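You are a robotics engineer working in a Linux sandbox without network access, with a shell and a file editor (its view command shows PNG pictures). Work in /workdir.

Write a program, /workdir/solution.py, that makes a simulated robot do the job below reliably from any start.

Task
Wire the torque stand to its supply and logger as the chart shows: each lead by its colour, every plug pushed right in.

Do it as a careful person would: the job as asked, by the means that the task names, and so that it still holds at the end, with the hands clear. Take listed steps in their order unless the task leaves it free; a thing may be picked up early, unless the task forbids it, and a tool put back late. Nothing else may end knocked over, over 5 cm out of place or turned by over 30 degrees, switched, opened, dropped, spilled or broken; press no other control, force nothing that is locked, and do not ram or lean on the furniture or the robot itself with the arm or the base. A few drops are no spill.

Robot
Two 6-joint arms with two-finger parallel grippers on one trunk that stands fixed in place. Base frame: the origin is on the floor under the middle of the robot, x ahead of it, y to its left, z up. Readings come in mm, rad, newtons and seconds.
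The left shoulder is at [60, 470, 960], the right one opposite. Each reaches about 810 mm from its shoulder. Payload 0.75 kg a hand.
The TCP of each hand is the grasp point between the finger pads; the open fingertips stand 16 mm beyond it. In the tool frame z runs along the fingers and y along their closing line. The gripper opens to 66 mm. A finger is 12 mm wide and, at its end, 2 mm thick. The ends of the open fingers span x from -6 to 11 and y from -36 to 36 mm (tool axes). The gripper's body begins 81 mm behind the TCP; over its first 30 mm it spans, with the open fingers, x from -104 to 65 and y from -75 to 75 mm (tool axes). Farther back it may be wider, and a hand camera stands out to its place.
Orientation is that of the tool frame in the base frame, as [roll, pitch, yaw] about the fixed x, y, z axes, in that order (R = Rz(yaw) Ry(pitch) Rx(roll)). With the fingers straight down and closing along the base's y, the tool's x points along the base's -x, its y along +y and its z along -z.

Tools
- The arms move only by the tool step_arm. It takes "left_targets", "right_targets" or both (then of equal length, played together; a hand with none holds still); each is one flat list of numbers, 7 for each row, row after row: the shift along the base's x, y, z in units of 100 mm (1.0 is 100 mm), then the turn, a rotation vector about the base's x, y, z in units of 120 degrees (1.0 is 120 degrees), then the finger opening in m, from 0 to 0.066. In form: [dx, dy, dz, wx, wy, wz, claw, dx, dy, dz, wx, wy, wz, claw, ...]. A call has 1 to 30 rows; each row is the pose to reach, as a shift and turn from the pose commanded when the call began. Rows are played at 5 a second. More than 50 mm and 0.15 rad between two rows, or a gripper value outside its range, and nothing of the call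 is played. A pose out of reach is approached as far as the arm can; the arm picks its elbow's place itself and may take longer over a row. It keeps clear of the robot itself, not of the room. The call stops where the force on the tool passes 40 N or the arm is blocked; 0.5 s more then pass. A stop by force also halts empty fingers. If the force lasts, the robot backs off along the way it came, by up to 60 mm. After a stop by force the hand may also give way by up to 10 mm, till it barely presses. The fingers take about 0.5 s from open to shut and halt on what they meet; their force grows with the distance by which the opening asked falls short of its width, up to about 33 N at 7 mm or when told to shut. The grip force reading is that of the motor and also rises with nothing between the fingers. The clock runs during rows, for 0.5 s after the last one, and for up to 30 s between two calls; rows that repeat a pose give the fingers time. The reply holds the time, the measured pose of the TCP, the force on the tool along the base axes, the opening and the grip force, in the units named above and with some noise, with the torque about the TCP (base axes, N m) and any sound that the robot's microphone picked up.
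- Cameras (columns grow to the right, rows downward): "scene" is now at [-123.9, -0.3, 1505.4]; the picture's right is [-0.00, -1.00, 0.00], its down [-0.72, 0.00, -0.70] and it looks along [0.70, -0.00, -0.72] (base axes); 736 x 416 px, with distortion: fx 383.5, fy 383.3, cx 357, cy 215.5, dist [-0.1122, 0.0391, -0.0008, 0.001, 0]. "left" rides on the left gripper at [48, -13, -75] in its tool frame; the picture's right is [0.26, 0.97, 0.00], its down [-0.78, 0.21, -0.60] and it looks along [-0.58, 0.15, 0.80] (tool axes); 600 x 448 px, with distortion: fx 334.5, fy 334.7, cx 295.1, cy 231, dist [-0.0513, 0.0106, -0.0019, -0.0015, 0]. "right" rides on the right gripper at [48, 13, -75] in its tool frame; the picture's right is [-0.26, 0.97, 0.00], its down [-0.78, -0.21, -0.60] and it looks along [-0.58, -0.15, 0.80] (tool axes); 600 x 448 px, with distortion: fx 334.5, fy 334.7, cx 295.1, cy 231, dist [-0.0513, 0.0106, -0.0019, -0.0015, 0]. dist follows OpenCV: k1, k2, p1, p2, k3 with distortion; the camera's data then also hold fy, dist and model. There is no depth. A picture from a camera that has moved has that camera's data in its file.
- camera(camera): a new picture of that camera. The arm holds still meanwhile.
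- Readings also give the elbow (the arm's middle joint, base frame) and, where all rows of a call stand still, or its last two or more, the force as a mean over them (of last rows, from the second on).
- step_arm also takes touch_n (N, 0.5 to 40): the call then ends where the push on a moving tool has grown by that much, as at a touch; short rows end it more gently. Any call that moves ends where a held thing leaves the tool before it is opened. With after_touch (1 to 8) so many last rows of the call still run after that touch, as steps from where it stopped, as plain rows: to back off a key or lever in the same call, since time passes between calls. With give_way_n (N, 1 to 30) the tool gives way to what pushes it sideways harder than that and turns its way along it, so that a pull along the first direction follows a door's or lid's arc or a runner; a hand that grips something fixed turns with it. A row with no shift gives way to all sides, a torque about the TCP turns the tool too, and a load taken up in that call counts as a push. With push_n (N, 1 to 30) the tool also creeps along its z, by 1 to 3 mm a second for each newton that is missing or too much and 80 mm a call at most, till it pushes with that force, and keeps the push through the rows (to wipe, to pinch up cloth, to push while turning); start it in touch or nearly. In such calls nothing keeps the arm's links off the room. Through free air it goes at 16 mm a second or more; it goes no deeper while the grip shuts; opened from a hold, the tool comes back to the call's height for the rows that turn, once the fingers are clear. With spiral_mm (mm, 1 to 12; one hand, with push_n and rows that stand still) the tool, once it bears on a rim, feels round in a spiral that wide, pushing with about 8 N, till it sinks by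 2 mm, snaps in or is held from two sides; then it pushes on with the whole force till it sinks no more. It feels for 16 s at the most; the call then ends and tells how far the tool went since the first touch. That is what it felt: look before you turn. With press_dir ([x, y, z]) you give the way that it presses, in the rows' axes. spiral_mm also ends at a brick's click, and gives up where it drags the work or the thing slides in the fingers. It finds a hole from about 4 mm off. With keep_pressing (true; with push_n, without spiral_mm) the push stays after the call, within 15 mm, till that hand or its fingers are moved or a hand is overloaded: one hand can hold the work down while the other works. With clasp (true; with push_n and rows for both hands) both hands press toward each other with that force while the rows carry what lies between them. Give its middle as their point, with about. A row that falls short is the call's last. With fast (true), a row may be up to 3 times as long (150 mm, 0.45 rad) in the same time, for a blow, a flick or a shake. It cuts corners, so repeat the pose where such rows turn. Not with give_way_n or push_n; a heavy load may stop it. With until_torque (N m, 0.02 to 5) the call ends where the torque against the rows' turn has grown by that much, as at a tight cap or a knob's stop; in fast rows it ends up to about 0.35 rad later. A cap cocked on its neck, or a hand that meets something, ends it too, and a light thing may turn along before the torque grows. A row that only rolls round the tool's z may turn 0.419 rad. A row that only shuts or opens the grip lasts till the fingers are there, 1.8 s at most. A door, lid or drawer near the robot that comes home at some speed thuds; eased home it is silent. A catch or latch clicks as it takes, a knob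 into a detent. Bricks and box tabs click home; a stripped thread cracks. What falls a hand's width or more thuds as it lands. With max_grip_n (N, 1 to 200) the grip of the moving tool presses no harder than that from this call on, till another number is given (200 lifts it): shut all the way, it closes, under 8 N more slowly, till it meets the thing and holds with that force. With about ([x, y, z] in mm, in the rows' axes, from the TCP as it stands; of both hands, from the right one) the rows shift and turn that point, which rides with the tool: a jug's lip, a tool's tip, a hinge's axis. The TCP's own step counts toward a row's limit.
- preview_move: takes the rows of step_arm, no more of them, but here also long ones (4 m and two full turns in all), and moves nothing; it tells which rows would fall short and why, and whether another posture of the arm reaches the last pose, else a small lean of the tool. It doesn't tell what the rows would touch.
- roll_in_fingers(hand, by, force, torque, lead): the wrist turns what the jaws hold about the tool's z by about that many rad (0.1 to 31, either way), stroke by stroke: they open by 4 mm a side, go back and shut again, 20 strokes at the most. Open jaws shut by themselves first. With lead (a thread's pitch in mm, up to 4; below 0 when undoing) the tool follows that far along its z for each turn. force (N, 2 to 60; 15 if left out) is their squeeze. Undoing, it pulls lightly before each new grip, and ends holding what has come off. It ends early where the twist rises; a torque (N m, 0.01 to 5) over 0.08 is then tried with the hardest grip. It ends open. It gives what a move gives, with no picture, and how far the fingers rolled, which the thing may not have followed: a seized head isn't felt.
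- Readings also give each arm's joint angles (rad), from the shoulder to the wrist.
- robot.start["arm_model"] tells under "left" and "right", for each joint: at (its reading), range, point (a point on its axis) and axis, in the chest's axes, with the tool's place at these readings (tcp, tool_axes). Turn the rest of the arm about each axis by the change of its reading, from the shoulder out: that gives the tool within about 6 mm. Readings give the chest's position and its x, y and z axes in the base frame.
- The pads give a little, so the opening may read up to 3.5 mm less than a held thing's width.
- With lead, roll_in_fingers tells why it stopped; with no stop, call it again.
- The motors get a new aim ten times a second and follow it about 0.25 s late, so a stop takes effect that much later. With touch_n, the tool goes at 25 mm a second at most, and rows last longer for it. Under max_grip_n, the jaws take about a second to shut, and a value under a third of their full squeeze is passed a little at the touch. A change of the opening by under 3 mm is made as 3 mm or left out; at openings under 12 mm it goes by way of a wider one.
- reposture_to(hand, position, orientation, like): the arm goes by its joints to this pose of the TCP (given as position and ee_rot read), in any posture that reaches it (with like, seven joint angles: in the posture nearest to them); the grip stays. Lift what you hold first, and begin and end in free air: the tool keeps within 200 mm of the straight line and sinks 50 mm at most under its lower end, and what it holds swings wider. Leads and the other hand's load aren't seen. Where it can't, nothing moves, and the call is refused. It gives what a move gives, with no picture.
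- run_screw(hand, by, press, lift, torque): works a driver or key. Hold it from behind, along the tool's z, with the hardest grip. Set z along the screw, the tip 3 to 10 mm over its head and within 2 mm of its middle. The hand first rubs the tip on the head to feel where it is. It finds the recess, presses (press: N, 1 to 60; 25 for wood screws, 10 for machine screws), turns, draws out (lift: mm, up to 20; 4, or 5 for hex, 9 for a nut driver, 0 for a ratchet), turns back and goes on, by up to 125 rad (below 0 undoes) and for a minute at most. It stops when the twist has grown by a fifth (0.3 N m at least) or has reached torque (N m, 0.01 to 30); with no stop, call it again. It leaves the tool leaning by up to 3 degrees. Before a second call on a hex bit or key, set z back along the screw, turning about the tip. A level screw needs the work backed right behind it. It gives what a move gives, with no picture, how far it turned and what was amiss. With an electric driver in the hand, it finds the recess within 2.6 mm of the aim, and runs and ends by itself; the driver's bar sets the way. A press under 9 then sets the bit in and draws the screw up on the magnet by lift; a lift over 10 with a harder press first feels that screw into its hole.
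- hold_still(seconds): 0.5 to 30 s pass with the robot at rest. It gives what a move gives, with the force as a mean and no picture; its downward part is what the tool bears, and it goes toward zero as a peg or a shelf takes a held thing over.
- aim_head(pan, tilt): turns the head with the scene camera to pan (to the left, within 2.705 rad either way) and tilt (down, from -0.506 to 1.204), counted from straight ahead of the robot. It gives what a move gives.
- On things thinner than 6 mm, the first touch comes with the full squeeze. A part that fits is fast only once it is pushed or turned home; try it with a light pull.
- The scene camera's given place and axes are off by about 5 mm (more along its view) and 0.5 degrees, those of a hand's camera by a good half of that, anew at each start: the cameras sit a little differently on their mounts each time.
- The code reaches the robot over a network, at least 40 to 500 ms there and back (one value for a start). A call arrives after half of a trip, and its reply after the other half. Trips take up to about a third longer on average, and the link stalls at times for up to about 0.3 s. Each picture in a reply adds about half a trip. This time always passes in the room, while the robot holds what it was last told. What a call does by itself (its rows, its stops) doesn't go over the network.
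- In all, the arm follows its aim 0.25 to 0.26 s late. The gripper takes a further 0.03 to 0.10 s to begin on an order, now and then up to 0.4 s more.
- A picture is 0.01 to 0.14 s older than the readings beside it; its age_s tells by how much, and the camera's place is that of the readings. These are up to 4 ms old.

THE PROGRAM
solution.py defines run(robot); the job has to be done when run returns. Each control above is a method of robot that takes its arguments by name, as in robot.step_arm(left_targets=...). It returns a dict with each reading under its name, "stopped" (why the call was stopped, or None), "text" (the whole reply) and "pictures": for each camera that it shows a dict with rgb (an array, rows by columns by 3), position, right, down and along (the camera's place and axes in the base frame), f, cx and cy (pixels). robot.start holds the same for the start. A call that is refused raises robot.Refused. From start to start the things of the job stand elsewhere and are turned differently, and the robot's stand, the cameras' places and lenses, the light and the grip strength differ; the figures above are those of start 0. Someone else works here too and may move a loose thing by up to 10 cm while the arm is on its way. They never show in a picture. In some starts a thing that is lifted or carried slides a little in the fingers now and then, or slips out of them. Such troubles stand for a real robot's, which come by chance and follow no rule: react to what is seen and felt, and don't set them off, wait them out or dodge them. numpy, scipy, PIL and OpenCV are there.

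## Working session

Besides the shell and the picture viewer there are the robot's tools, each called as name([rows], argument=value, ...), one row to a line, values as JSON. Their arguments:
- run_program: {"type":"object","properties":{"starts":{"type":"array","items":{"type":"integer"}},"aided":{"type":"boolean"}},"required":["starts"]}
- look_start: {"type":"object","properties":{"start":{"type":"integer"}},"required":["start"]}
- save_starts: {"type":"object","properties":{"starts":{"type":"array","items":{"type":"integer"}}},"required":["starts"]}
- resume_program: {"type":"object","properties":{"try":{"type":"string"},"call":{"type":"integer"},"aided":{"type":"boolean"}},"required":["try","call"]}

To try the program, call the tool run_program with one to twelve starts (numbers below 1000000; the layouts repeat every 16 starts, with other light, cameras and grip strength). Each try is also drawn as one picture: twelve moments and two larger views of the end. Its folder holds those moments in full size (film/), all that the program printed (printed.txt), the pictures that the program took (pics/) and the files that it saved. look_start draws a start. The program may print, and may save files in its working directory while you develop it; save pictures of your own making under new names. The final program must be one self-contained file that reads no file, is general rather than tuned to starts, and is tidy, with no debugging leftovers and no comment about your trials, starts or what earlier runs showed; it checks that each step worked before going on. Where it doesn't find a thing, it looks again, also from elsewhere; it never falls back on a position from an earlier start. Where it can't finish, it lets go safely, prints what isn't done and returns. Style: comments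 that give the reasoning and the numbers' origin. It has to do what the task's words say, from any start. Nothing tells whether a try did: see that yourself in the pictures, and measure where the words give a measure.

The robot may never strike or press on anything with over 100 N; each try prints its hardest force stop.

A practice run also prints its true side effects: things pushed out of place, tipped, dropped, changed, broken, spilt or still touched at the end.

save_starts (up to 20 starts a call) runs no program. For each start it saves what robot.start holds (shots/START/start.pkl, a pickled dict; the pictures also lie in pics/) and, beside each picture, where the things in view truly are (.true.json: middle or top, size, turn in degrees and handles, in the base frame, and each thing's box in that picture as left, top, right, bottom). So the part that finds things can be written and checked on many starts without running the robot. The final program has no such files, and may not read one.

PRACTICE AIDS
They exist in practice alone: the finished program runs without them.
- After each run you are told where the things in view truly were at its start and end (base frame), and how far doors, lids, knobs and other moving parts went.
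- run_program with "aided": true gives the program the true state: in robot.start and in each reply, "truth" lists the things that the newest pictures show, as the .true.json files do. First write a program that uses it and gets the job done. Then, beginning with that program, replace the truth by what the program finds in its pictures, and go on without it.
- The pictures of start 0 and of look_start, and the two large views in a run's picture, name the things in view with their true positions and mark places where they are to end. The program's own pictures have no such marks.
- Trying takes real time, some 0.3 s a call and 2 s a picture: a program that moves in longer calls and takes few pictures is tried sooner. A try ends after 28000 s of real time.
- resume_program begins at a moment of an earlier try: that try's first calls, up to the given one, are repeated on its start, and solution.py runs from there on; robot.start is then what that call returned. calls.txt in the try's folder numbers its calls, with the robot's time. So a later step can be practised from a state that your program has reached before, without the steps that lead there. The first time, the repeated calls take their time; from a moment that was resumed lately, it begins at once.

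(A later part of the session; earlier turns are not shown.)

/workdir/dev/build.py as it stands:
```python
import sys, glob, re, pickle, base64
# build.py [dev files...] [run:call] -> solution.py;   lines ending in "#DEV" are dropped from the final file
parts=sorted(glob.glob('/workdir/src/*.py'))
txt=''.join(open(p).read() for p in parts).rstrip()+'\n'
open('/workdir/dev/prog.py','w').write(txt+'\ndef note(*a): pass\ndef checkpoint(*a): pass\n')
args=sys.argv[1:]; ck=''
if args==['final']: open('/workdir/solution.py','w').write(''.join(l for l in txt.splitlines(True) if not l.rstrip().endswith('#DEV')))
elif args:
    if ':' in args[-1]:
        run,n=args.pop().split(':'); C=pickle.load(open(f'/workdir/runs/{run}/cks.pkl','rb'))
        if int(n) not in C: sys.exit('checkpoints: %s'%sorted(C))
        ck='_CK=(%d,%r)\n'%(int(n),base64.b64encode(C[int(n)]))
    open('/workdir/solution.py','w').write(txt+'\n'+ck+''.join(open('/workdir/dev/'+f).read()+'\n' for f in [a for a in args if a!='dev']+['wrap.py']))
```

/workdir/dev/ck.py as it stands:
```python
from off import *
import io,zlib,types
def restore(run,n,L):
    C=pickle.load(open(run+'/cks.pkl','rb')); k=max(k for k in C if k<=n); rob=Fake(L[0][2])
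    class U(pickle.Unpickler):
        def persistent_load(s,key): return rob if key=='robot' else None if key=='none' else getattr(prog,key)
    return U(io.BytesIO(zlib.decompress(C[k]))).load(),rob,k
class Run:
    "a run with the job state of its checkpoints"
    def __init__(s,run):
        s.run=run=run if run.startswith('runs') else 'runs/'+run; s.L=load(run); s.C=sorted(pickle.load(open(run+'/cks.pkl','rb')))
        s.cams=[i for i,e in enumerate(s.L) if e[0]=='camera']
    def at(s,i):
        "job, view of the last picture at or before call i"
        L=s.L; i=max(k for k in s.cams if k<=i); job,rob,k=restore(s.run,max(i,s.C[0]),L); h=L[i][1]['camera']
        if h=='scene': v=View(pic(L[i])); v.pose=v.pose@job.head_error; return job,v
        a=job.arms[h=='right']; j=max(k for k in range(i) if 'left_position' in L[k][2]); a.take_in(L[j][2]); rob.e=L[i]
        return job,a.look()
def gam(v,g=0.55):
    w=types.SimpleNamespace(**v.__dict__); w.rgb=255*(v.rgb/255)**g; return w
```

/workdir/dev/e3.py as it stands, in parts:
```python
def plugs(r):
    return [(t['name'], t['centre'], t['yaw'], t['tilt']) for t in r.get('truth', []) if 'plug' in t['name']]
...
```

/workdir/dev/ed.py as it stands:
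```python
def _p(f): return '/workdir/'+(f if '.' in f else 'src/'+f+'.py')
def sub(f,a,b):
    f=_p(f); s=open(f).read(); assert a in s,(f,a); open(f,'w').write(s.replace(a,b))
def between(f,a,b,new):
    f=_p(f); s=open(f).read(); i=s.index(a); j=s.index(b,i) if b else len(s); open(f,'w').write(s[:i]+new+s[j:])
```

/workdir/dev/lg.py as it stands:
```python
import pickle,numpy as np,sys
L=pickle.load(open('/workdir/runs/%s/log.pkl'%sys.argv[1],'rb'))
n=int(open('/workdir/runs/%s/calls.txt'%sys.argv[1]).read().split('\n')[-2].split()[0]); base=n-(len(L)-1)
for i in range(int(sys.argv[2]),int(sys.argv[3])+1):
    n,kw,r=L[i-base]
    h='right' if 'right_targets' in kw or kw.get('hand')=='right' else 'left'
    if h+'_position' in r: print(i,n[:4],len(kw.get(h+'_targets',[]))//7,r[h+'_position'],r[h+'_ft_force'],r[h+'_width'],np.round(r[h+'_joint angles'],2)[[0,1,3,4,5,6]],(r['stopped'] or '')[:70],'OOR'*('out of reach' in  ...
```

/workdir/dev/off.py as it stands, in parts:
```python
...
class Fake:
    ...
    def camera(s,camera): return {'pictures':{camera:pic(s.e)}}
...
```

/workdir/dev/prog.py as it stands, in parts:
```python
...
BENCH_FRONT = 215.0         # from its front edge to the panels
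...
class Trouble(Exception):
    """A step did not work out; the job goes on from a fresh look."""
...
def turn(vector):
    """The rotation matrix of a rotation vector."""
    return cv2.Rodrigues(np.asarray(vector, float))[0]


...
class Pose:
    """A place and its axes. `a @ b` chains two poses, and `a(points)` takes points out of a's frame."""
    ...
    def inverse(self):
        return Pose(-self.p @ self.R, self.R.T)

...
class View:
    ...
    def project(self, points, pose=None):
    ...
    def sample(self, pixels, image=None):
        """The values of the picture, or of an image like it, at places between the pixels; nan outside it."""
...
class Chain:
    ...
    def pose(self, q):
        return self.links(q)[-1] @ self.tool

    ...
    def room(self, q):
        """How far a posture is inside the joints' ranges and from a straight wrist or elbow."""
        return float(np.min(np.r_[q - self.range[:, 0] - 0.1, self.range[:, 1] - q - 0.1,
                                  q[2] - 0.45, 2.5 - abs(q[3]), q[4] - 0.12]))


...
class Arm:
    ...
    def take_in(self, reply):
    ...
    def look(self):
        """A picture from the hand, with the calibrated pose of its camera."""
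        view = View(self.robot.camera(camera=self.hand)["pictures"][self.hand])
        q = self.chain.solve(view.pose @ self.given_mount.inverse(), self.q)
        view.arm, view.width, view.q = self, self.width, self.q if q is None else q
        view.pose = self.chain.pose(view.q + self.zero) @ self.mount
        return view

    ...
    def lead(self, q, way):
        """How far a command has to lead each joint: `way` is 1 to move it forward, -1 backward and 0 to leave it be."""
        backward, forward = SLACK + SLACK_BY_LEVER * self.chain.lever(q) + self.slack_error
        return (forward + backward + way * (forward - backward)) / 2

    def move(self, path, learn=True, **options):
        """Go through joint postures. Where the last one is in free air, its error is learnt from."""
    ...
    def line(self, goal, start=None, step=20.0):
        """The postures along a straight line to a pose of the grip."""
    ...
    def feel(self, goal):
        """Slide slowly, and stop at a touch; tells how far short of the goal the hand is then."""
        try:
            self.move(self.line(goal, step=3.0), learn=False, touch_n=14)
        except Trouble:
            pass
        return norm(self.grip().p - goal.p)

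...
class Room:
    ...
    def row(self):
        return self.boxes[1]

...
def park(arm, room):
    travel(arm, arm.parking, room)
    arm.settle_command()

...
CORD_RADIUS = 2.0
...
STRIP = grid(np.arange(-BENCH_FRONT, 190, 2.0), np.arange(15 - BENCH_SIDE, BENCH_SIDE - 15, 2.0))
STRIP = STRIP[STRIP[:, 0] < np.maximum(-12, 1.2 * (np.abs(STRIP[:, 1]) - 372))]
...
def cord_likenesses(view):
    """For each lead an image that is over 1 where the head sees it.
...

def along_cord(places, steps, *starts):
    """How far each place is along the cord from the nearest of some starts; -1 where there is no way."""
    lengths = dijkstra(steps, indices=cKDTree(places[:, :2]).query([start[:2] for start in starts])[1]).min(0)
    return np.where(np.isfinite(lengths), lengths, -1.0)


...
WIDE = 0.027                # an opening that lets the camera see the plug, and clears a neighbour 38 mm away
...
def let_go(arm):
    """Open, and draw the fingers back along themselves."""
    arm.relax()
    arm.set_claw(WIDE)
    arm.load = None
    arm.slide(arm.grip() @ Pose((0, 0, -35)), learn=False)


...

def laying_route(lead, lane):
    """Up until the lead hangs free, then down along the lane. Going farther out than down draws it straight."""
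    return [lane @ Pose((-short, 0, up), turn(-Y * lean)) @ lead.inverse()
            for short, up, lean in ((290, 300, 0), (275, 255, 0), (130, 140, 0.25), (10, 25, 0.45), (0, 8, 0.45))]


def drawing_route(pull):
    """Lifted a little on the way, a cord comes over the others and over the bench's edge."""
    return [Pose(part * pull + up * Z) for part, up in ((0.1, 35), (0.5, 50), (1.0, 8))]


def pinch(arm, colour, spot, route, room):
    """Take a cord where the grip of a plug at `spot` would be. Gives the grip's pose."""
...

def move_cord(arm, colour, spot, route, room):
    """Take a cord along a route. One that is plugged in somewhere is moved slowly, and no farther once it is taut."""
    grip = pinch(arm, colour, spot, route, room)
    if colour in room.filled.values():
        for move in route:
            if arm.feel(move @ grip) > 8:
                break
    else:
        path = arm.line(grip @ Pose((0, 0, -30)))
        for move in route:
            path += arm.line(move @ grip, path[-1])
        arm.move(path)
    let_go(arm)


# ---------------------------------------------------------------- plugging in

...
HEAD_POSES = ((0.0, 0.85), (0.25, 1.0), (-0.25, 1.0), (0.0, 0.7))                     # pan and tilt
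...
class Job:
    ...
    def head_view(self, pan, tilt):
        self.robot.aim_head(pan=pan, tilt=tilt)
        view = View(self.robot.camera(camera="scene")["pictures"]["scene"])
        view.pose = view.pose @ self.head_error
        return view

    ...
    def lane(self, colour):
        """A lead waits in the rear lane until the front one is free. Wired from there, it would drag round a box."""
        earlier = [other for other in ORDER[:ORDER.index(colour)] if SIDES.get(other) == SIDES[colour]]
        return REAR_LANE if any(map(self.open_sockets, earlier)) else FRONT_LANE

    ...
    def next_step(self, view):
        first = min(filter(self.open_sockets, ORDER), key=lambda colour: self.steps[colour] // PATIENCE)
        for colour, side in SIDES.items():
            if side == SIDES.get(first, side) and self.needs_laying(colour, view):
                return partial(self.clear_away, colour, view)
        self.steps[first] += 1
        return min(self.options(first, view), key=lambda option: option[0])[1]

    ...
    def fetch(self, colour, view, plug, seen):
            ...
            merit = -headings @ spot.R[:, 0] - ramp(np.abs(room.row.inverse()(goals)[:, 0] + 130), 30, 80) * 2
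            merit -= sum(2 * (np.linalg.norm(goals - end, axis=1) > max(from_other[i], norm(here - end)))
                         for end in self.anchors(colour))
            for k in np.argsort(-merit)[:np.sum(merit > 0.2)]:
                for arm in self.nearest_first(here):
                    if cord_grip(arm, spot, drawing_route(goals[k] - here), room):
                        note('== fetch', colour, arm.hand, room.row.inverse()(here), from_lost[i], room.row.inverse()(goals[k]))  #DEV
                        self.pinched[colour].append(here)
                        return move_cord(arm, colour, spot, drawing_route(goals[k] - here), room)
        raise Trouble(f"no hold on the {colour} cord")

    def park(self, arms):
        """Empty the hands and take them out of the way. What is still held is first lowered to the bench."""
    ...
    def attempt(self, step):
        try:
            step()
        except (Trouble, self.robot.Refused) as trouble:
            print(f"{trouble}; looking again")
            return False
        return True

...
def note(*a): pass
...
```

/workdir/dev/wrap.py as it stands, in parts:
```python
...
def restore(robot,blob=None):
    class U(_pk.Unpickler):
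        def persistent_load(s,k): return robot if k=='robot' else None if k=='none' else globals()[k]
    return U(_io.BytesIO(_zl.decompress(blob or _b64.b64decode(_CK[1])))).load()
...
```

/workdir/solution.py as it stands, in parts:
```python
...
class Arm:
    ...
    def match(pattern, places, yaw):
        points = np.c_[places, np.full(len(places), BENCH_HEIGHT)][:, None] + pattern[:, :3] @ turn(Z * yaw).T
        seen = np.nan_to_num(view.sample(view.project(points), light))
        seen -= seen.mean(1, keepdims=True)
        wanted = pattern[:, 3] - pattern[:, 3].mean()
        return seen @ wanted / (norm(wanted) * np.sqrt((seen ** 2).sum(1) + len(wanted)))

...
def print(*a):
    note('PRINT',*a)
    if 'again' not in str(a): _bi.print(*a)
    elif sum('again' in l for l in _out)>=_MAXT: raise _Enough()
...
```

```bash
cd /workdir; grep -v -E "step|marks|RANGE|landing|press" runs/045_start164/out.txt | cut -c1-130 | head -40; cat > dev/a.py <<'E'
def run(robot):
    job=restore(robot); job.fumbles=Counter()
    for k in range(2):
        view=job.head_view(*HEAD_POSES[0]); job.attempt(job.next_step(view)); job.park(job.arms)
    job.head_view(*HEAD_POSES[0])
E
python3 dev/build.py a.py 044_start162:93
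```

```text
[331]   yellow [ -95. -370.] 90 LOGGER CH 2 0.52 right 0
[331]   yellow [-113. -364.] 90 STAND SPEED 0.63 right 0
[331] == yellow right STAND SPEED [-113.  -364.     6.5] 90.00
[333] hover [-2.88 -3.18  0.  ] 1.36 (0.38, 0.0, 0.0, False)
[333] PAIRED
[335] near [-0.03 -0.17  0.13] 0.76 z 6.63 offset 0
[338] down [0.9  0.15 1.08] [-5.08 -2.27  6.91]
[339] shut 11.70
[341] load [-0.04  0.01 -0.12] [0.1  0.24 0.08] 0.64  11.70
[344] load [ 0.11  0.03 -0.01] [-0.26  0.31 -0.01] 0.84  12.00
[346] load [-0.04  0.03 -0.22] [-0.03  0.5  -0.01] 0.87  12.00
[363] TEXT heard: snap
[368] seat STAND SPEED 0.93 0.99
[372]   yellow [ -73. -336.] -42 LOGGER CH 2 0.52 right 0
[372] == yellow right LOGGER CH 2 [ -73.  -336.     6.5] -42.00
[374] hover [ 1.58 -2.19  0.  ] -3.47 (0.38, 0.0, 0.0, False)
[376] near [-0.28 -0.03 -0.04] 0.95 z 6.60 offset 0
[379] down [ 0.8   0.37 -0.16] [ 3.37  2.37 -2.49]
[380] shut 12.00
[382] load [-0.26 -0.17 -0.37] [0.3  0.37 0.04] 0.89  12.00
[384] load [-0.05 -0.15 -0.05] [ 0.59  0.05 -0.36] 0.92  12.00
[386] load [-0.07 -0.12 -0.12] [0.45 0.26 0.06] 0.93  12.00
[403] TEXT heard: snap
[408] seat LOGGER CH 2 0.75 0.98
[410] real 132.54 cpu 3.61
```

resume_program(try="044_start162", call=93)

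```text
start 162: the program ran to its end; ended at 378 s after 32 calls; force stops 0; side effects: ts yellow lead a on the floor; ts yellow lead b on the floor; picture: runs/046_start162/film.png
truly, at the start (base frame, mm): red lead middle [326.0, 432.0, 742.0]; red plug middle [354.0, 302.0, 746.0], turned 21.0 degrees; red plug middle [390.0, 316.0, 746.0], turned 21.0 degrees; blue lead middle [502.0, 446.0, 743.0]; blue plug middle [456.0, 318.0, 746.0], turned -17.0 degrees; blue plug middle [493.0, 307.0, 746.0], turned -17.0 degrees; black lead middle [433.0, 69.0, 742.0]; black plug middle [441.0, 220.0, 746.0], turned 16.0 degrees; black plug middle [478.0, 230.0, 746.0], turned 16.0 degrees; yellow lead middle [481.0, -124.0, 743.0]; yellow plug middle [435.0, -4.0, 746.0], turned 15.0 degrees; yellow plug middle [471.0, 6.0, 746.0], turned 15.0 degrees; white lead middle [349.0, -260.0, 743.0]; white plug middle [365.0, -127.0, 746.0], turned -15.0 degrees; white plug middle [402.0, -137.0, 746.0], turned -15.0 degrees
truly, at the end (base frame, mm): red lead middle [595.0, 648.0, 743.0]; red plug middle [518.0, 532.0, 746.0], turned -34.0 degrees; red plug middle [546.0, 535.0, 746.0], turned -32.0 degrees; blue lead middle [454.0, 567.0, 745.0]; blue plug middle [457.0, 433.0, 746.0], turned -159.0 degrees; blue plug middle [431.0, 437.0, 746.0], turned 176.0 degrees; black lead middle [433.0, 69.0, 742.0]; black plug middle [441.0, 220.0, 746.0], turned 16.0 degrees; black plug middle [478.0, 230.0, 746.0], turned 16.0 degrees; yellow lead middle [578.0, -554.0, 3.0]; yellow plug middle [636.0, -397.0, 6.0], turned -15.0 degrees; white lead middle [596.0, -445.0, 743.0]; white plug middle [485.0, -371.0, 746.0], turned 42.0 degrees; white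 plug middle [529.0, -324.0, 746.0], turned 42.0 degrees
```

```bash
cd /workdir; cat runs/046_start162/out.txt | cut -c1-170 | head -40
```

```text
[95] == lay blue left [-11. 458.   2.] 254.03 42.89 82.83 5
[101] cord 2.90 [ 1.7  -0.7   0.99] [-7.21 -1.06  6.17] moved [ 29.5  -40.92   0.75] [-7.73  4.11 38.08] z [-0.02 -0.15 -0.99]
[110] == lay yellow right [ -29. -322.    2.] 246.66 22.68 -79.59 5
[116] cord 2.50 [-0.82 -1.65 -0.7 ] [-1.37 -1.55  5.06] moved [-0.01  1.93  0.  ] [ -0.    -0.   -20.06] z [ 0.3   0.01 -0.96]
[122] TEXT heard: thud, thud, thud, thud
[125] real 98.63 cpu 2.13
```

```bash
cd /workdir; python3 dev/lg.py 046_start162 110 125; ls runs/046_start162/film; tail -17 runs/046_start162/calls.txt
```

```text
111 step 13 [475.4, -221.6, 821.0] [-3.3, -2.0, 2.1] 27.6 [ 0.56  0.48  1.77 -0.1   0.6   0.31]  
113 step 8 [485.2, -213.0, 788.0] [-1.6, -2.6, 1.8] 15.5 [ 0.61  0.6   1.69 -0.28  0.62  0.84]  
114 step 12 [493.4, -213.6, 762.3] [-4.2, -2.3, 1.5] 15.5 [ 0.6   0.67  1.65 -0.3   0.58  0.84]  
115 step 3 [492.6, -213.7, 758.7] [1.3, 1.4, 6.4] 15.5 [ 0.6   0.67  1.67 -0.31  0.55  0.87]  
116 step 5 [492.6, -214.1, 758.8] [-3.1, -1.3, 4.1] 2.5 [ 0.6   0.67  1.67 -0.31  0.55  0.87]  
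117 step 30 [401.9, -339.2, 900.3] [-0.3, 0.5, 1.5] 2.5 [ 0.59  0.1   2.07 -0.52  0.92  1.07]  
118 step 13 [402.4, -463.9, 766.5] [0.5, -0.1, 2.9] 2.5 [ 0.33  0.42  2.31 -1.21  0.59  1.55]  
119 step 3 [402.6, -463.8, 766.2] [0.0, 0.8, -2.1] 2.5 [ 0.32  0.42  2.31 -1.21  0.58  1.55]  
120 step 5 [402.9, -463.9, 766.2] [0.8, 0.7, -1.2] 27.6 [ 0.32  0.42  2.31 -1.22  0.58  1.55]  
121 step 4 [393.0, -448.9, 796.5] [3.4, 0.6, -3.2] 27.6 [ 0.38  0.31  2.34 -1.07  0.64  1.44]  
122 step 20 [248.3, -481.5, 1079.3] [4.1, 0.7, 2.7] 27.6 [-0.06 -0.56  2.02 -0.    1.69 -0.06]  
123 repo 0 [248.7, -480.9, 1079.0] [-1.3, -0.7, 0.9] 27.6 [-0.06 -0.56  2.02 -0.    1.68 -0.05]  
124 aim_ 0 [249.2, 480.1, 1077.9] [-1.1, -0.1, -1.0] 26.7 [-0.05 -0.56  2.02 -0.    1.68 -0.05]  
00_0s.png
01_26s.png
02_55s.png
03_83s.png
04_107s.png
05_132s.png
06_175s.png
07_215s.png
08_256s.png
09_298s.png
10_339s.png
11_378s.png
109 338.6 s aim_head
110 339.1 s camera
111 343.5 s step_arm
112 344.0 s camera
113 346.7 s step_arm
114 350.1 s step_arm
115 351.8 s step_arm
116 353.9 s step_arm
117 360.9 s step_arm
118 364.5 s step_arm
119 366.1 s step_arm
120 368.3 s step_arm
121 370.0 s step_arm
122 375.0 s step_arm
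123 376.1 s reposture_to
124 377.6 s aim_head
125 378.0 s camera
```

View /workdir/runs/046_start162/film.png

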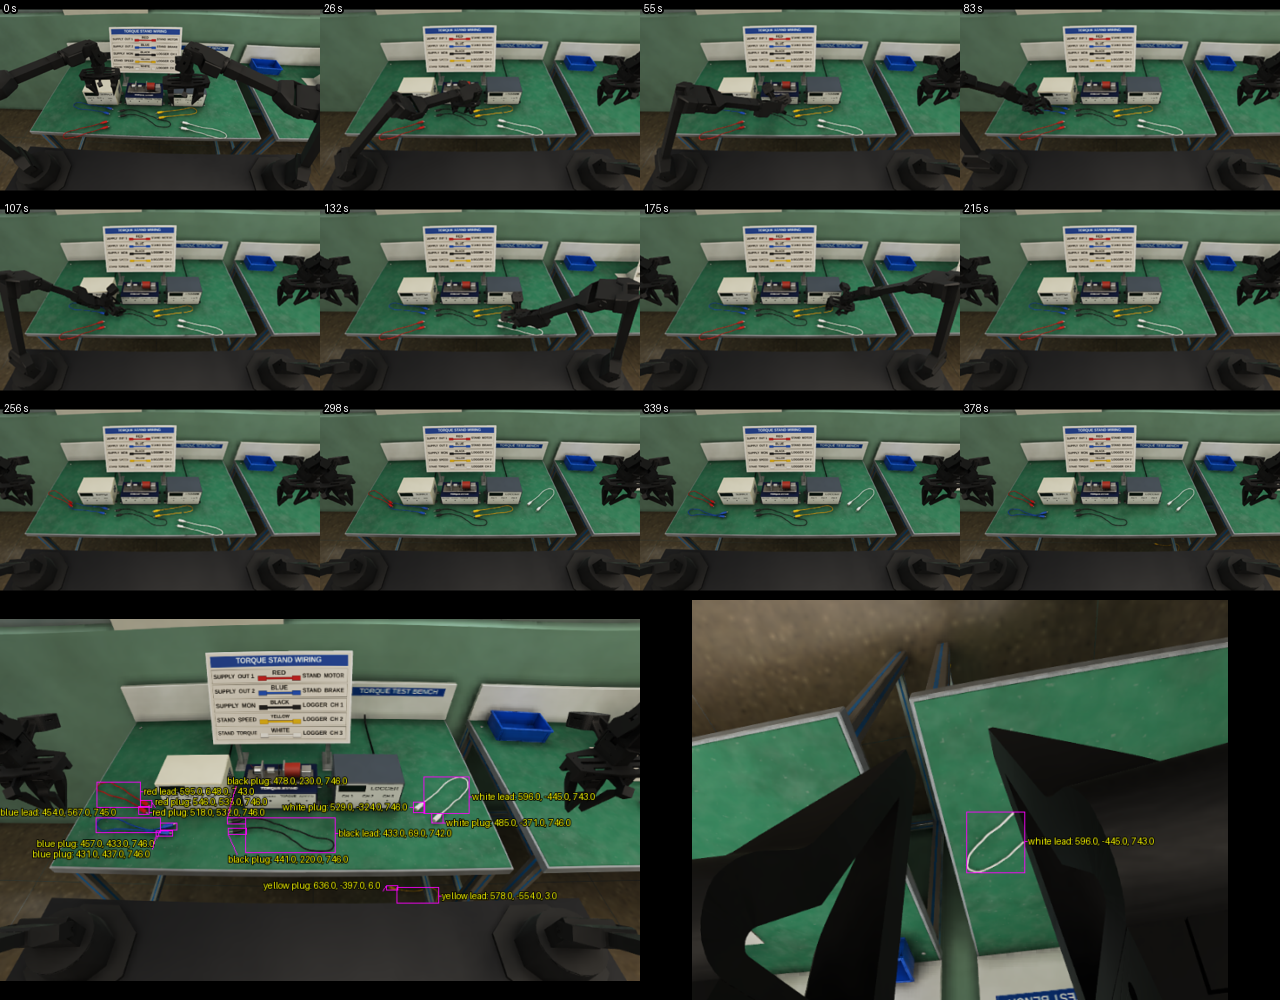

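```bash
cd /workdir; cat > dev/a.py <<'E'
def run(robot):
    job=restore(robot); arm=job.arms[1]; arm.take_in(robot.start); arm.claw=WIDE; arm.command=arm.chain.pose(arm.q+arm.lead(arm.q,0))
    arm.look(); robot.camera(camera='scene')
    q=arm.q
    for part in (0.15,0.35,0.6):
        arm.move([q+part*(arm.parking-q)]); arm.look(); robot.camera(camera='scene')
E
python3 dev/build.py a.py 046_start162:108
```

```text
checkpoints: []
```

resume_program(try="046_start162", call=121)

```text
start 162: the program ran to its end; ended at 422 s after 22 calls; force stops 1, the hardest at 66 N; side effects: ts yellow lead a on the floor; ts yellow lead b on the floor; picture: runs/047_start162/film.png
truly, at the start (base frame, mm): red lead middle [326.0, 432.0, 742.0]; red plug middle [354.0, 302.0, 746.0], turned 21.0 degrees; red plug middle [390.0, 316.0, 746.0], turned 21.0 degrees; blue lead middle [502.0, 446.0, 743.0]; blue plug middle [456.0, 318.0, 746.0], turned -17.0 degrees; blue plug middle [493.0, 307.0, 746.0], turned -17.0 degrees; black lead middle [433.0, 69.0, 742.0]; black plug middle [441.0, 220.0, 746.0], turned 16.0 degrees; black plug middle [478.0, 230.0, 746.0], turned 16.0 degrees; yellow lead middle [481.0, -124.0, 743.0]; yellow plug middle [435.0, -4.0, 746.0], turned 15.0 degrees; yellow plug middle [471.0, 6.0, 746.0], turned 15.0 degrees; white lead middle [349.0, -260.0, 743.0]; white plug middle [365.0, -127.0, 746.0], turned -15.0 degrees; white plug middle [402.0, -137.0, 746.0], turned -15.0 degrees
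truly, at the end (base frame, mm): red lead middle [595.0, 648.0, 743.0]; red plug middle [518.0, 532.0, 746.0], turned -34.0 degrees; red plug middle [546.0, 535.0, 746.0], turned -32.0 degrees; blue lead middle [388.0, 569.0, 745.0]; blue plug middle [401.0, 435.0, 746.0], turned -163.0 degrees; blue plug middle [350.0, 438.0, 746.0], turned 176.0 degrees; black lead middle [433.0, 69.0, 742.0]; black plug middle [441.0, 220.0, 746.0], turned 16.0 degrees; black plug middle [478.0, 230.0, 746.0], turned 16.0 degrees; yellow lead middle [436.0, -660.0, 84.0]; yellow plug middle [508.0, -723.0, 7.0], turned 62.0 degrees; white lead middle [596.0, -445.0, 743.0]; white plug middle [485.0, -371.0, 746.0], turned 42.0 degrees; white plug middle [529.0, -324.0, 746.0], turned 42.0 degrees
```

```bash
cd /workdir; cat runs/047_start162/out.txt; cat > dev/pair.py <<'E'
import glob,cv2,numpy as np,sys
fs=sorted(glob.glob(f'runs/{sys.argv[1]}/pics/*.png'))[-8:]
a=[cv2.resize(cv2.imread(f),(360,269),interpolation=cv2.INTER_AREA) for f in fs if 'scene' not in f]
b=[cv2.resize(cv2.imread(f)[110:320,420:700],(360,269),interpolation=cv2.INTER_CUBIC) for f in fs if 'scene' in f]
cv2.imwrite('tmp/a.png',np.vstack([np.hstack(a),np.hstack(b)]))
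E
python3 dev/pair.py 047_start162
```

```text
[95] == lay blue left [-59. 580.   2.] 257.90 14.32 81.49 5
[101] cord 2.20 [-0.1   0.76  0.9 ] [-4.42 -2.08  3.9 ] moved [ 0.28 -7.49  0.  ] [ 0.    0.   -4.95] z [ 0.  0. -1.]
[110] == lay yellow right [-123. -602.    2.] 258.46 7.00 -93.20 5
[111] STOPPED stopped in row 4 (right hand): the force on the tool passed its limit at 66 N (the readings are from after the stop); the commanded pose is now the me
[111] PRINT the right arm was stopped: stopped in row 4 (right hand): the force on the tool passed its limit at 66 N (the readings are from after the stop); the commanded pose is now the measured one; looking again
[112] TEXT heard: thud, thud
[115] real 78.08 cpu 1.76Traceback (most recent call last):
  File "/workdir/dev/pair.py", line 5, in <module>
    cv2.imwrite('tmp/a.png',np.vstack([np.hstack(a),np.hstack(b)]))
                            ~~~~~~~~~^^^^^^^^^^^^^^^^^^^^^^^^^^^^^
    return _nx.concatenate(arrs, 0, dtype=dtype, casting=casting)
           ~~~~~~~~~~~~~~~^^^^^^^^^^^^^^^^^^^^^^^^^^^^^^^^^^^^^^^
ValueError: all the input array dimensions except for the concatenation axis must match exactly, but along dimension 1, the array at index 0 has size 360 and the array at index 1 has size 1080
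```

View /workdir/tmp/a.png

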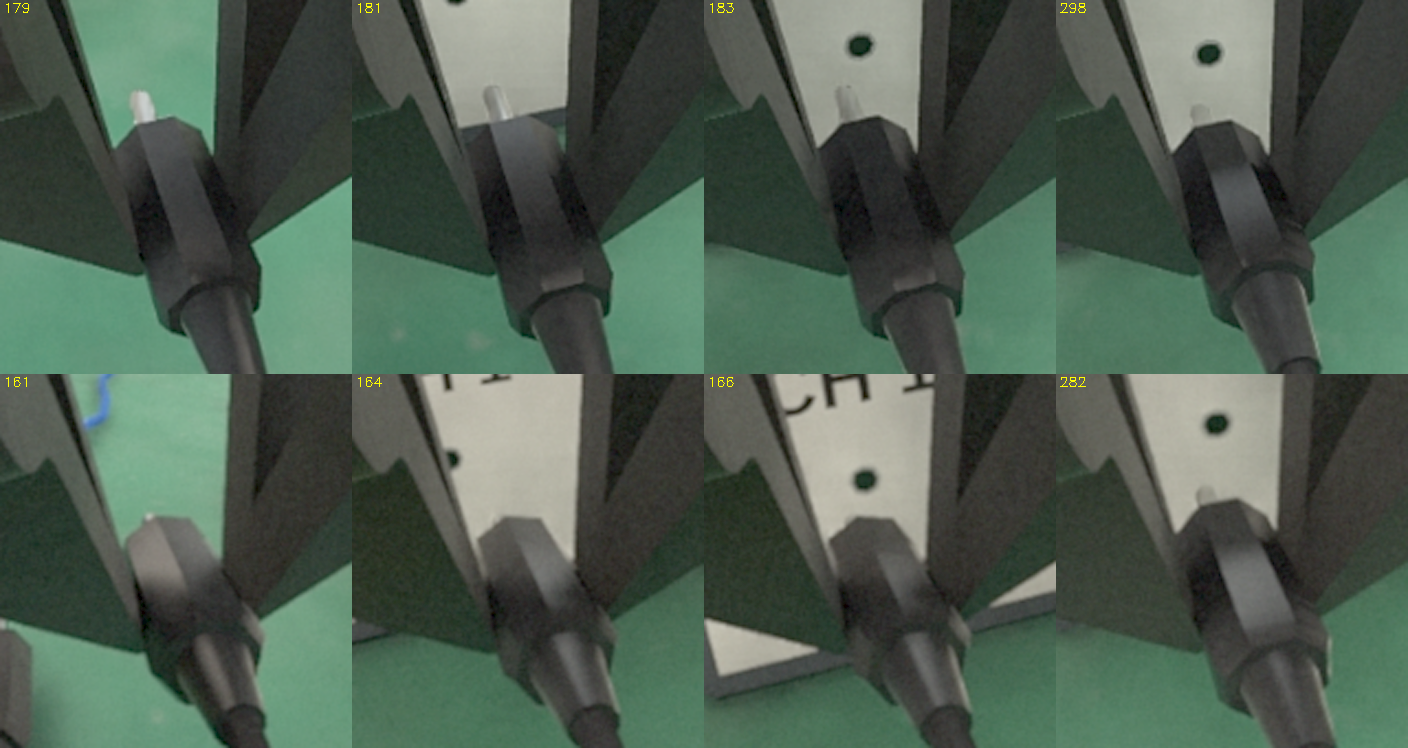

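```bash
cd /workdir; ls runs/047_start162/pics | grep png; python3 - <<'E'
import glob,cv2,numpy as np
fs=sorted(glob.glob('runs/047_start162/pics/*scene.png'))[-3:]
cv2.imwrite('tmp/b.png',np.hstack([cv2.resize(cv2.imread(f)[170:320,450:610],None,fx=3,fy=3,interpolation=cv2.INTER_CUBIC) for f in fs]))
E
```

```text
157_scene.png
159_left.png
173_scene.png
178_scene.png
```

View /workdir/tmp/b.png

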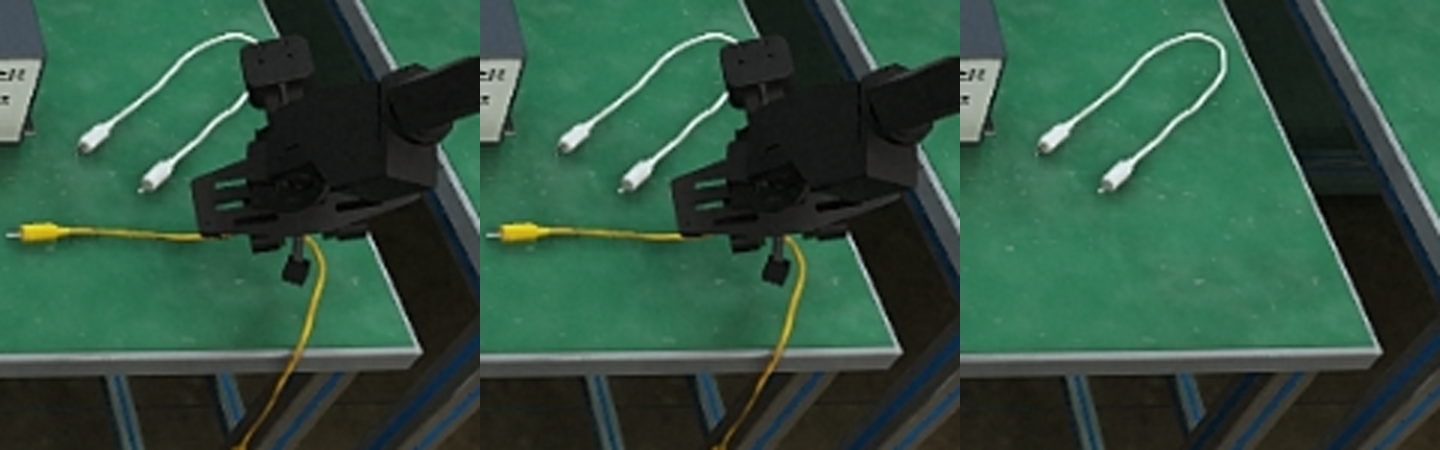

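```bash
cd /workdir; python3 - <<'E'
import glob,re,numpy as np,collections
D=collections.defaultdict(list)
for f in sorted(glob.glob('runs/03[5-8]*/out.txt')+glob.glob('runs/044*/out.txt')):
    seen={}
    for l in open(f):
        m=re.match(r'\[(\d+)\]   (\w+) \[(.*?)\]',l)
        if m and m[2]!='black': seen.setdefault(m[2],{}).setdefault(int(m[1]),[]).append([float(v) for v in m[3].split()])
    for c,d in seen.items():
        p=np.array(d[min(d)])
        if len(p)==2: D[c].append([p[:,0].min(),p[:,0].max(),np.abs(p[:,1]).mean()])
for c,v in D.items():
    v=np.array(v); print(c,len(v),*[np.percentile(v[:,k],[0,10,50,90,100]).round() for k in range(3)])
E
cat > dev/a.py <<'E'
def run(robot):
    robot.camera(camera='scene'); robot.camera(camera='scene')
E
python3 dev/build.py a.py 044_start162:93 && tail -n 62 solution.py | grep -A2 "^def run" | head -3
```

```text
blue 32 [-173. -167. -145. -121.  -75.] [-141. -126.  -93.  -79.  -27.] [228. 337. 344. 349. 351.]
yellow 32 [-191. -187. -164. -133. -113.] [-131. -127. -105.  -89.  -83.] [360. 362. 364. 366. 371.]
red 32 [-169. -165. -154. -126. -117.] [-145. -135.  -89.  -69.  -61.] [341. 347. 351. 357. 368.]
white 32 [-177. -173. -163. -159. -145.] [-139. -130. -115.  -97.  -83.] [307. 348. 354. 357. 362.]
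def run(robot):
    job = Job(robot)
    try:
```

resume_program(try="046_start162", call=117)

```text
start 162: the program ran to its end; ended at 362 s after 2 calls; force stops 0; side effects: ts yellow lead is still touched; picture: runs/048_start162/film.png
truly, at the start (base frame, mm): red lead middle [326.0, 432.0, 742.0]; red plug middle [354.0, 302.0, 746.0], turned 21.0 degrees; red plug middle [390.0, 316.0, 746.0], turned 21.0 degrees; blue lead middle [502.0, 446.0, 743.0]; blue plug middle [456.0, 318.0, 746.0], turned -17.0 degrees; blue plug middle [493.0, 307.0, 746.0], turned -17.0 degrees; black lead middle [433.0, 69.0, 742.0]; black plug middle [441.0, 220.0, 746.0], turned 16.0 degrees; black plug middle [478.0, 230.0, 746.0], turned 16.0 degrees; yellow lead middle [481.0, -124.0, 743.0]; yellow plug middle [435.0, -4.0, 746.0], turned 15.0 degrees; yellow plug middle [471.0, 6.0, 746.0], turned 15.0 degrees; white lead middle [349.0, -260.0, 743.0]; white plug middle [365.0, -127.0, 746.0], turned -15.0 degrees; white plug middle [402.0, -137.0, 746.0], turned -15.0 degrees
truly, at the end (base frame, mm): red lead middle [595.0, 648.0, 743.0]; red plug middle [518.0, 532.0, 746.0], turned -34.0 degrees; red plug middle [546.0, 535.0, 746.0], turned -32.0 degrees; blue lead middle [454.0, 567.0, 745.0]; blue plug middle [457.0, 433.0, 746.0], turned -159.0 degrees; blue plug middle [431.0, 437.0, 746.0], turned 176.0 degrees; black lead middle [433.0, 69.0, 742.0]; black plug middle [441.0, 220.0, 746.0], turned 16.0 degrees; black plug middle [478.0, 230.0, 746.0], turned 16.0 degrees; yellow lead middle [439.0, -297.0, 827.0]; yellow plug middle [381.0, -247.0, 751.0], turned -24.0 degrees; yellow plug middle [431.0, -259.0,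 750.0], turned -9.0 degrees; white lead middle [596.0, -445.0, 743.0]; white plug middle [485.0, -371.0, 746.0], turned 42.0 degrees; white plug middle [529.0, -324.0, 746.0], turned 42.0 degrees
```

```bash
cd /workdir; python3 - <<'E'
import glob,cv2,numpy as np
fs=sorted(glob.glob('runs/048_start162/pics/*scene.png'))[-2:]; print(fs)
h=sorted(glob.glob('runs/046_start162/pics/*right.png'))[-1]
cv2.imwrite('tmp/b.png',np.hstack([cv2.resize(cv2.imread(f)[170:320,400:560],None,fx=3,fy=3,interpolation=cv2.INTER_CUBIC) for f in fs]+[cv2.resize(cv2.imread(h),(600,450))]))
E
```

```text
['runs/048_start162/pics/151_scene.png', 'runs/048_start162/pics/152_scene.png']
```

View /workdir/tmp/b.png

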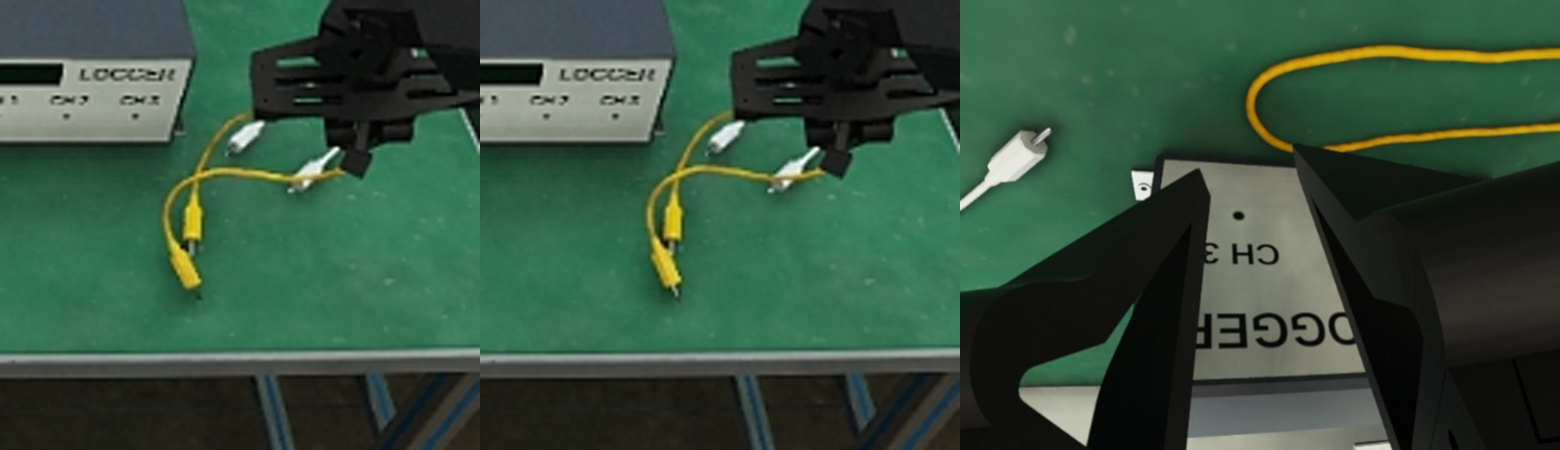

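```bash
cd /workdir; cp -r src bak/src14; cat > /tmp/e.py <<'E'
from ed import *
between('85_hand','def laying_route(','def drawing_route(','''def laying_route(lead, lane):
    """Up until the lead hangs free, then down the lane in an arc round its plugs. Slack would flip it to one side."""
    arc = ((290, 300, 0), (190, 245, 0.1), (110, 195, 0.25), (45, 120, 0.4), (10, 25, 0.45), (0, 8, 0.45))
    return [lane @ Pose((-short, 0, up), turn(-Y * lean)) @ lead.inverse() for short, up, lean in arc]


''')
between('85_hand','def move_cord(','# ---------------------------------------------------------------- plugging in','''def carry(arm, grip, route):
    """Take a loose lead along a route. At the first place it is given 3 s to stop swinging."""
    path = arm.line(arm.grip() @ Pose((0, 0, -30)))
    arm.move(path + arm.line(route[0] @ grip, path[-1]), rest=15)
    path = arm.line(route[1] @ grip)
    for move in route[2:]:
        path += arm.line(move @ grip, path[-1])
    arm.move(path)


def draw(arm, colour, spot, route, room):
    """Draw a cord slowly along a route, and no farther once it is taut."""
    grip = pinch(arm, colour, spot, route, room)
    for move in route:
        if arm.feel(move @ grip) > 8 and colour in room.filled.values():
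            break
    let_go(arm)


''')
sub('75_cords','''def along_cord(''','''def reaches_edge(view, colour, row):
    """Whether the head sees a lead on the mat just short of the bench's front edge. A crossing cord covers 12 places."""
    band = STRIP[np.abs(STRIP[:, 0] + BENCH_FRONT - 17) < 6]
    places = row(np.c_[band, np.full(len(band), CORD_RADIUS)])
    note('edge', np.sum(view.sample(view.project(places), cord_likenesses(view)[colour]) > 1))  #DEV
    return np.sum(view.sample(view.project(places), cord_likenesses(view)[colour]) > 1) >= 8


def along_cord(''')
sub('90_job','''                    move_cord(arm, colour, spot, route, room)
                    self.laid[colour] = self.lane(colour) if at_bend else None
                    return
        raise Trouble(f"no hold on the {colour} cord")
''','''                    self.laid[colour] = None
                    return self.lay(arm, colour, spot, route) if at_bend else draw(arm, colour, spot, route, room)
        raise Trouble(f"no hold on the {colour} cord")

    def lay(self, arm, colour, spot, route):
        """Carry a lead to its lane, and again if a half has gone over the bench's edge: it would drag the rest along."""
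        grip = pinch(arm, colour, spot, route, self.room)
        for _ in range(3):
            carry(arm, grip, route)
            if not reaches_edge(self.head_view(*HEAD_POSES[0]), colour, self.room.row):
                break
        let_go(arm)
        self.laid[colour] = self.lane(colour)
''')
sub('90_job','return move_cord(arm, colour, spot, drawing','return draw(arm, colour, spot, drawing')
E
cd dev; PYTHONPATH=$PYTHONPATH:. python3 /tmp/e.py; cd ..; python3 dev/build.py; cat > dev/ed2.py <<'E'
from ck import *
import glob,re,collections
from prog import *
import prog
N=[]; prog.note=lambda *a: N.append(a[1]) if a[0]=='edge' else None
D=collections.defaultdict(list)
for d in sorted(glob.glob('runs/044*')):
    R=Run(d); heads=[i for i in R.cams if R.L[i][1]['camera']=='scene']
    for l in open(d+'/out.txt'):
        w=l.split()
        if len(w)>3 and w[1:3]==['==','lay']:
            i=min(h for h in heads if h>int(w[0][1:-1])); job,v=R.at(i); reaches_edge(v,w[3],job.room.row); D[w[3]].append(int(N[-1]))
for c in D: print(c,D[c])
R=Run('044_start162'); job,v=R.at(95); v.rgb=np.float32(cv2.imread('runs/047_start162/pics/157_scene.png')[...,::-1]); print(reaches_edge(v,'yellow',job.room.row),N[-1])
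E
PYTHONPATH=$PYTHONPATH:dev python3 dev/ed2.py
```

```text
red [0, 0, 0, 0, 0, 0, 0, 0, 0, 0, 0, 0, 0, 0, 0, 0, 0, 0, 0, 0, 0, 0, 0, 0, 0, 0, 0]
white [0, 0, 0, 0, 0, 0, 0, 146, 0, 0, 0, 0, 0, 0, 0, 0, 0, 0, 0, 0, 0, 0, 0, 0, 0, 0]
blue [0, 0, 0, 0, 0, 0, 0, 0, 0, 0, 0, 0, 0, 0, 0, 0]
yellow [0, 0, 0, 0, 0, 0, 0, 0, 0, 21, 0, 19]
True 29
```

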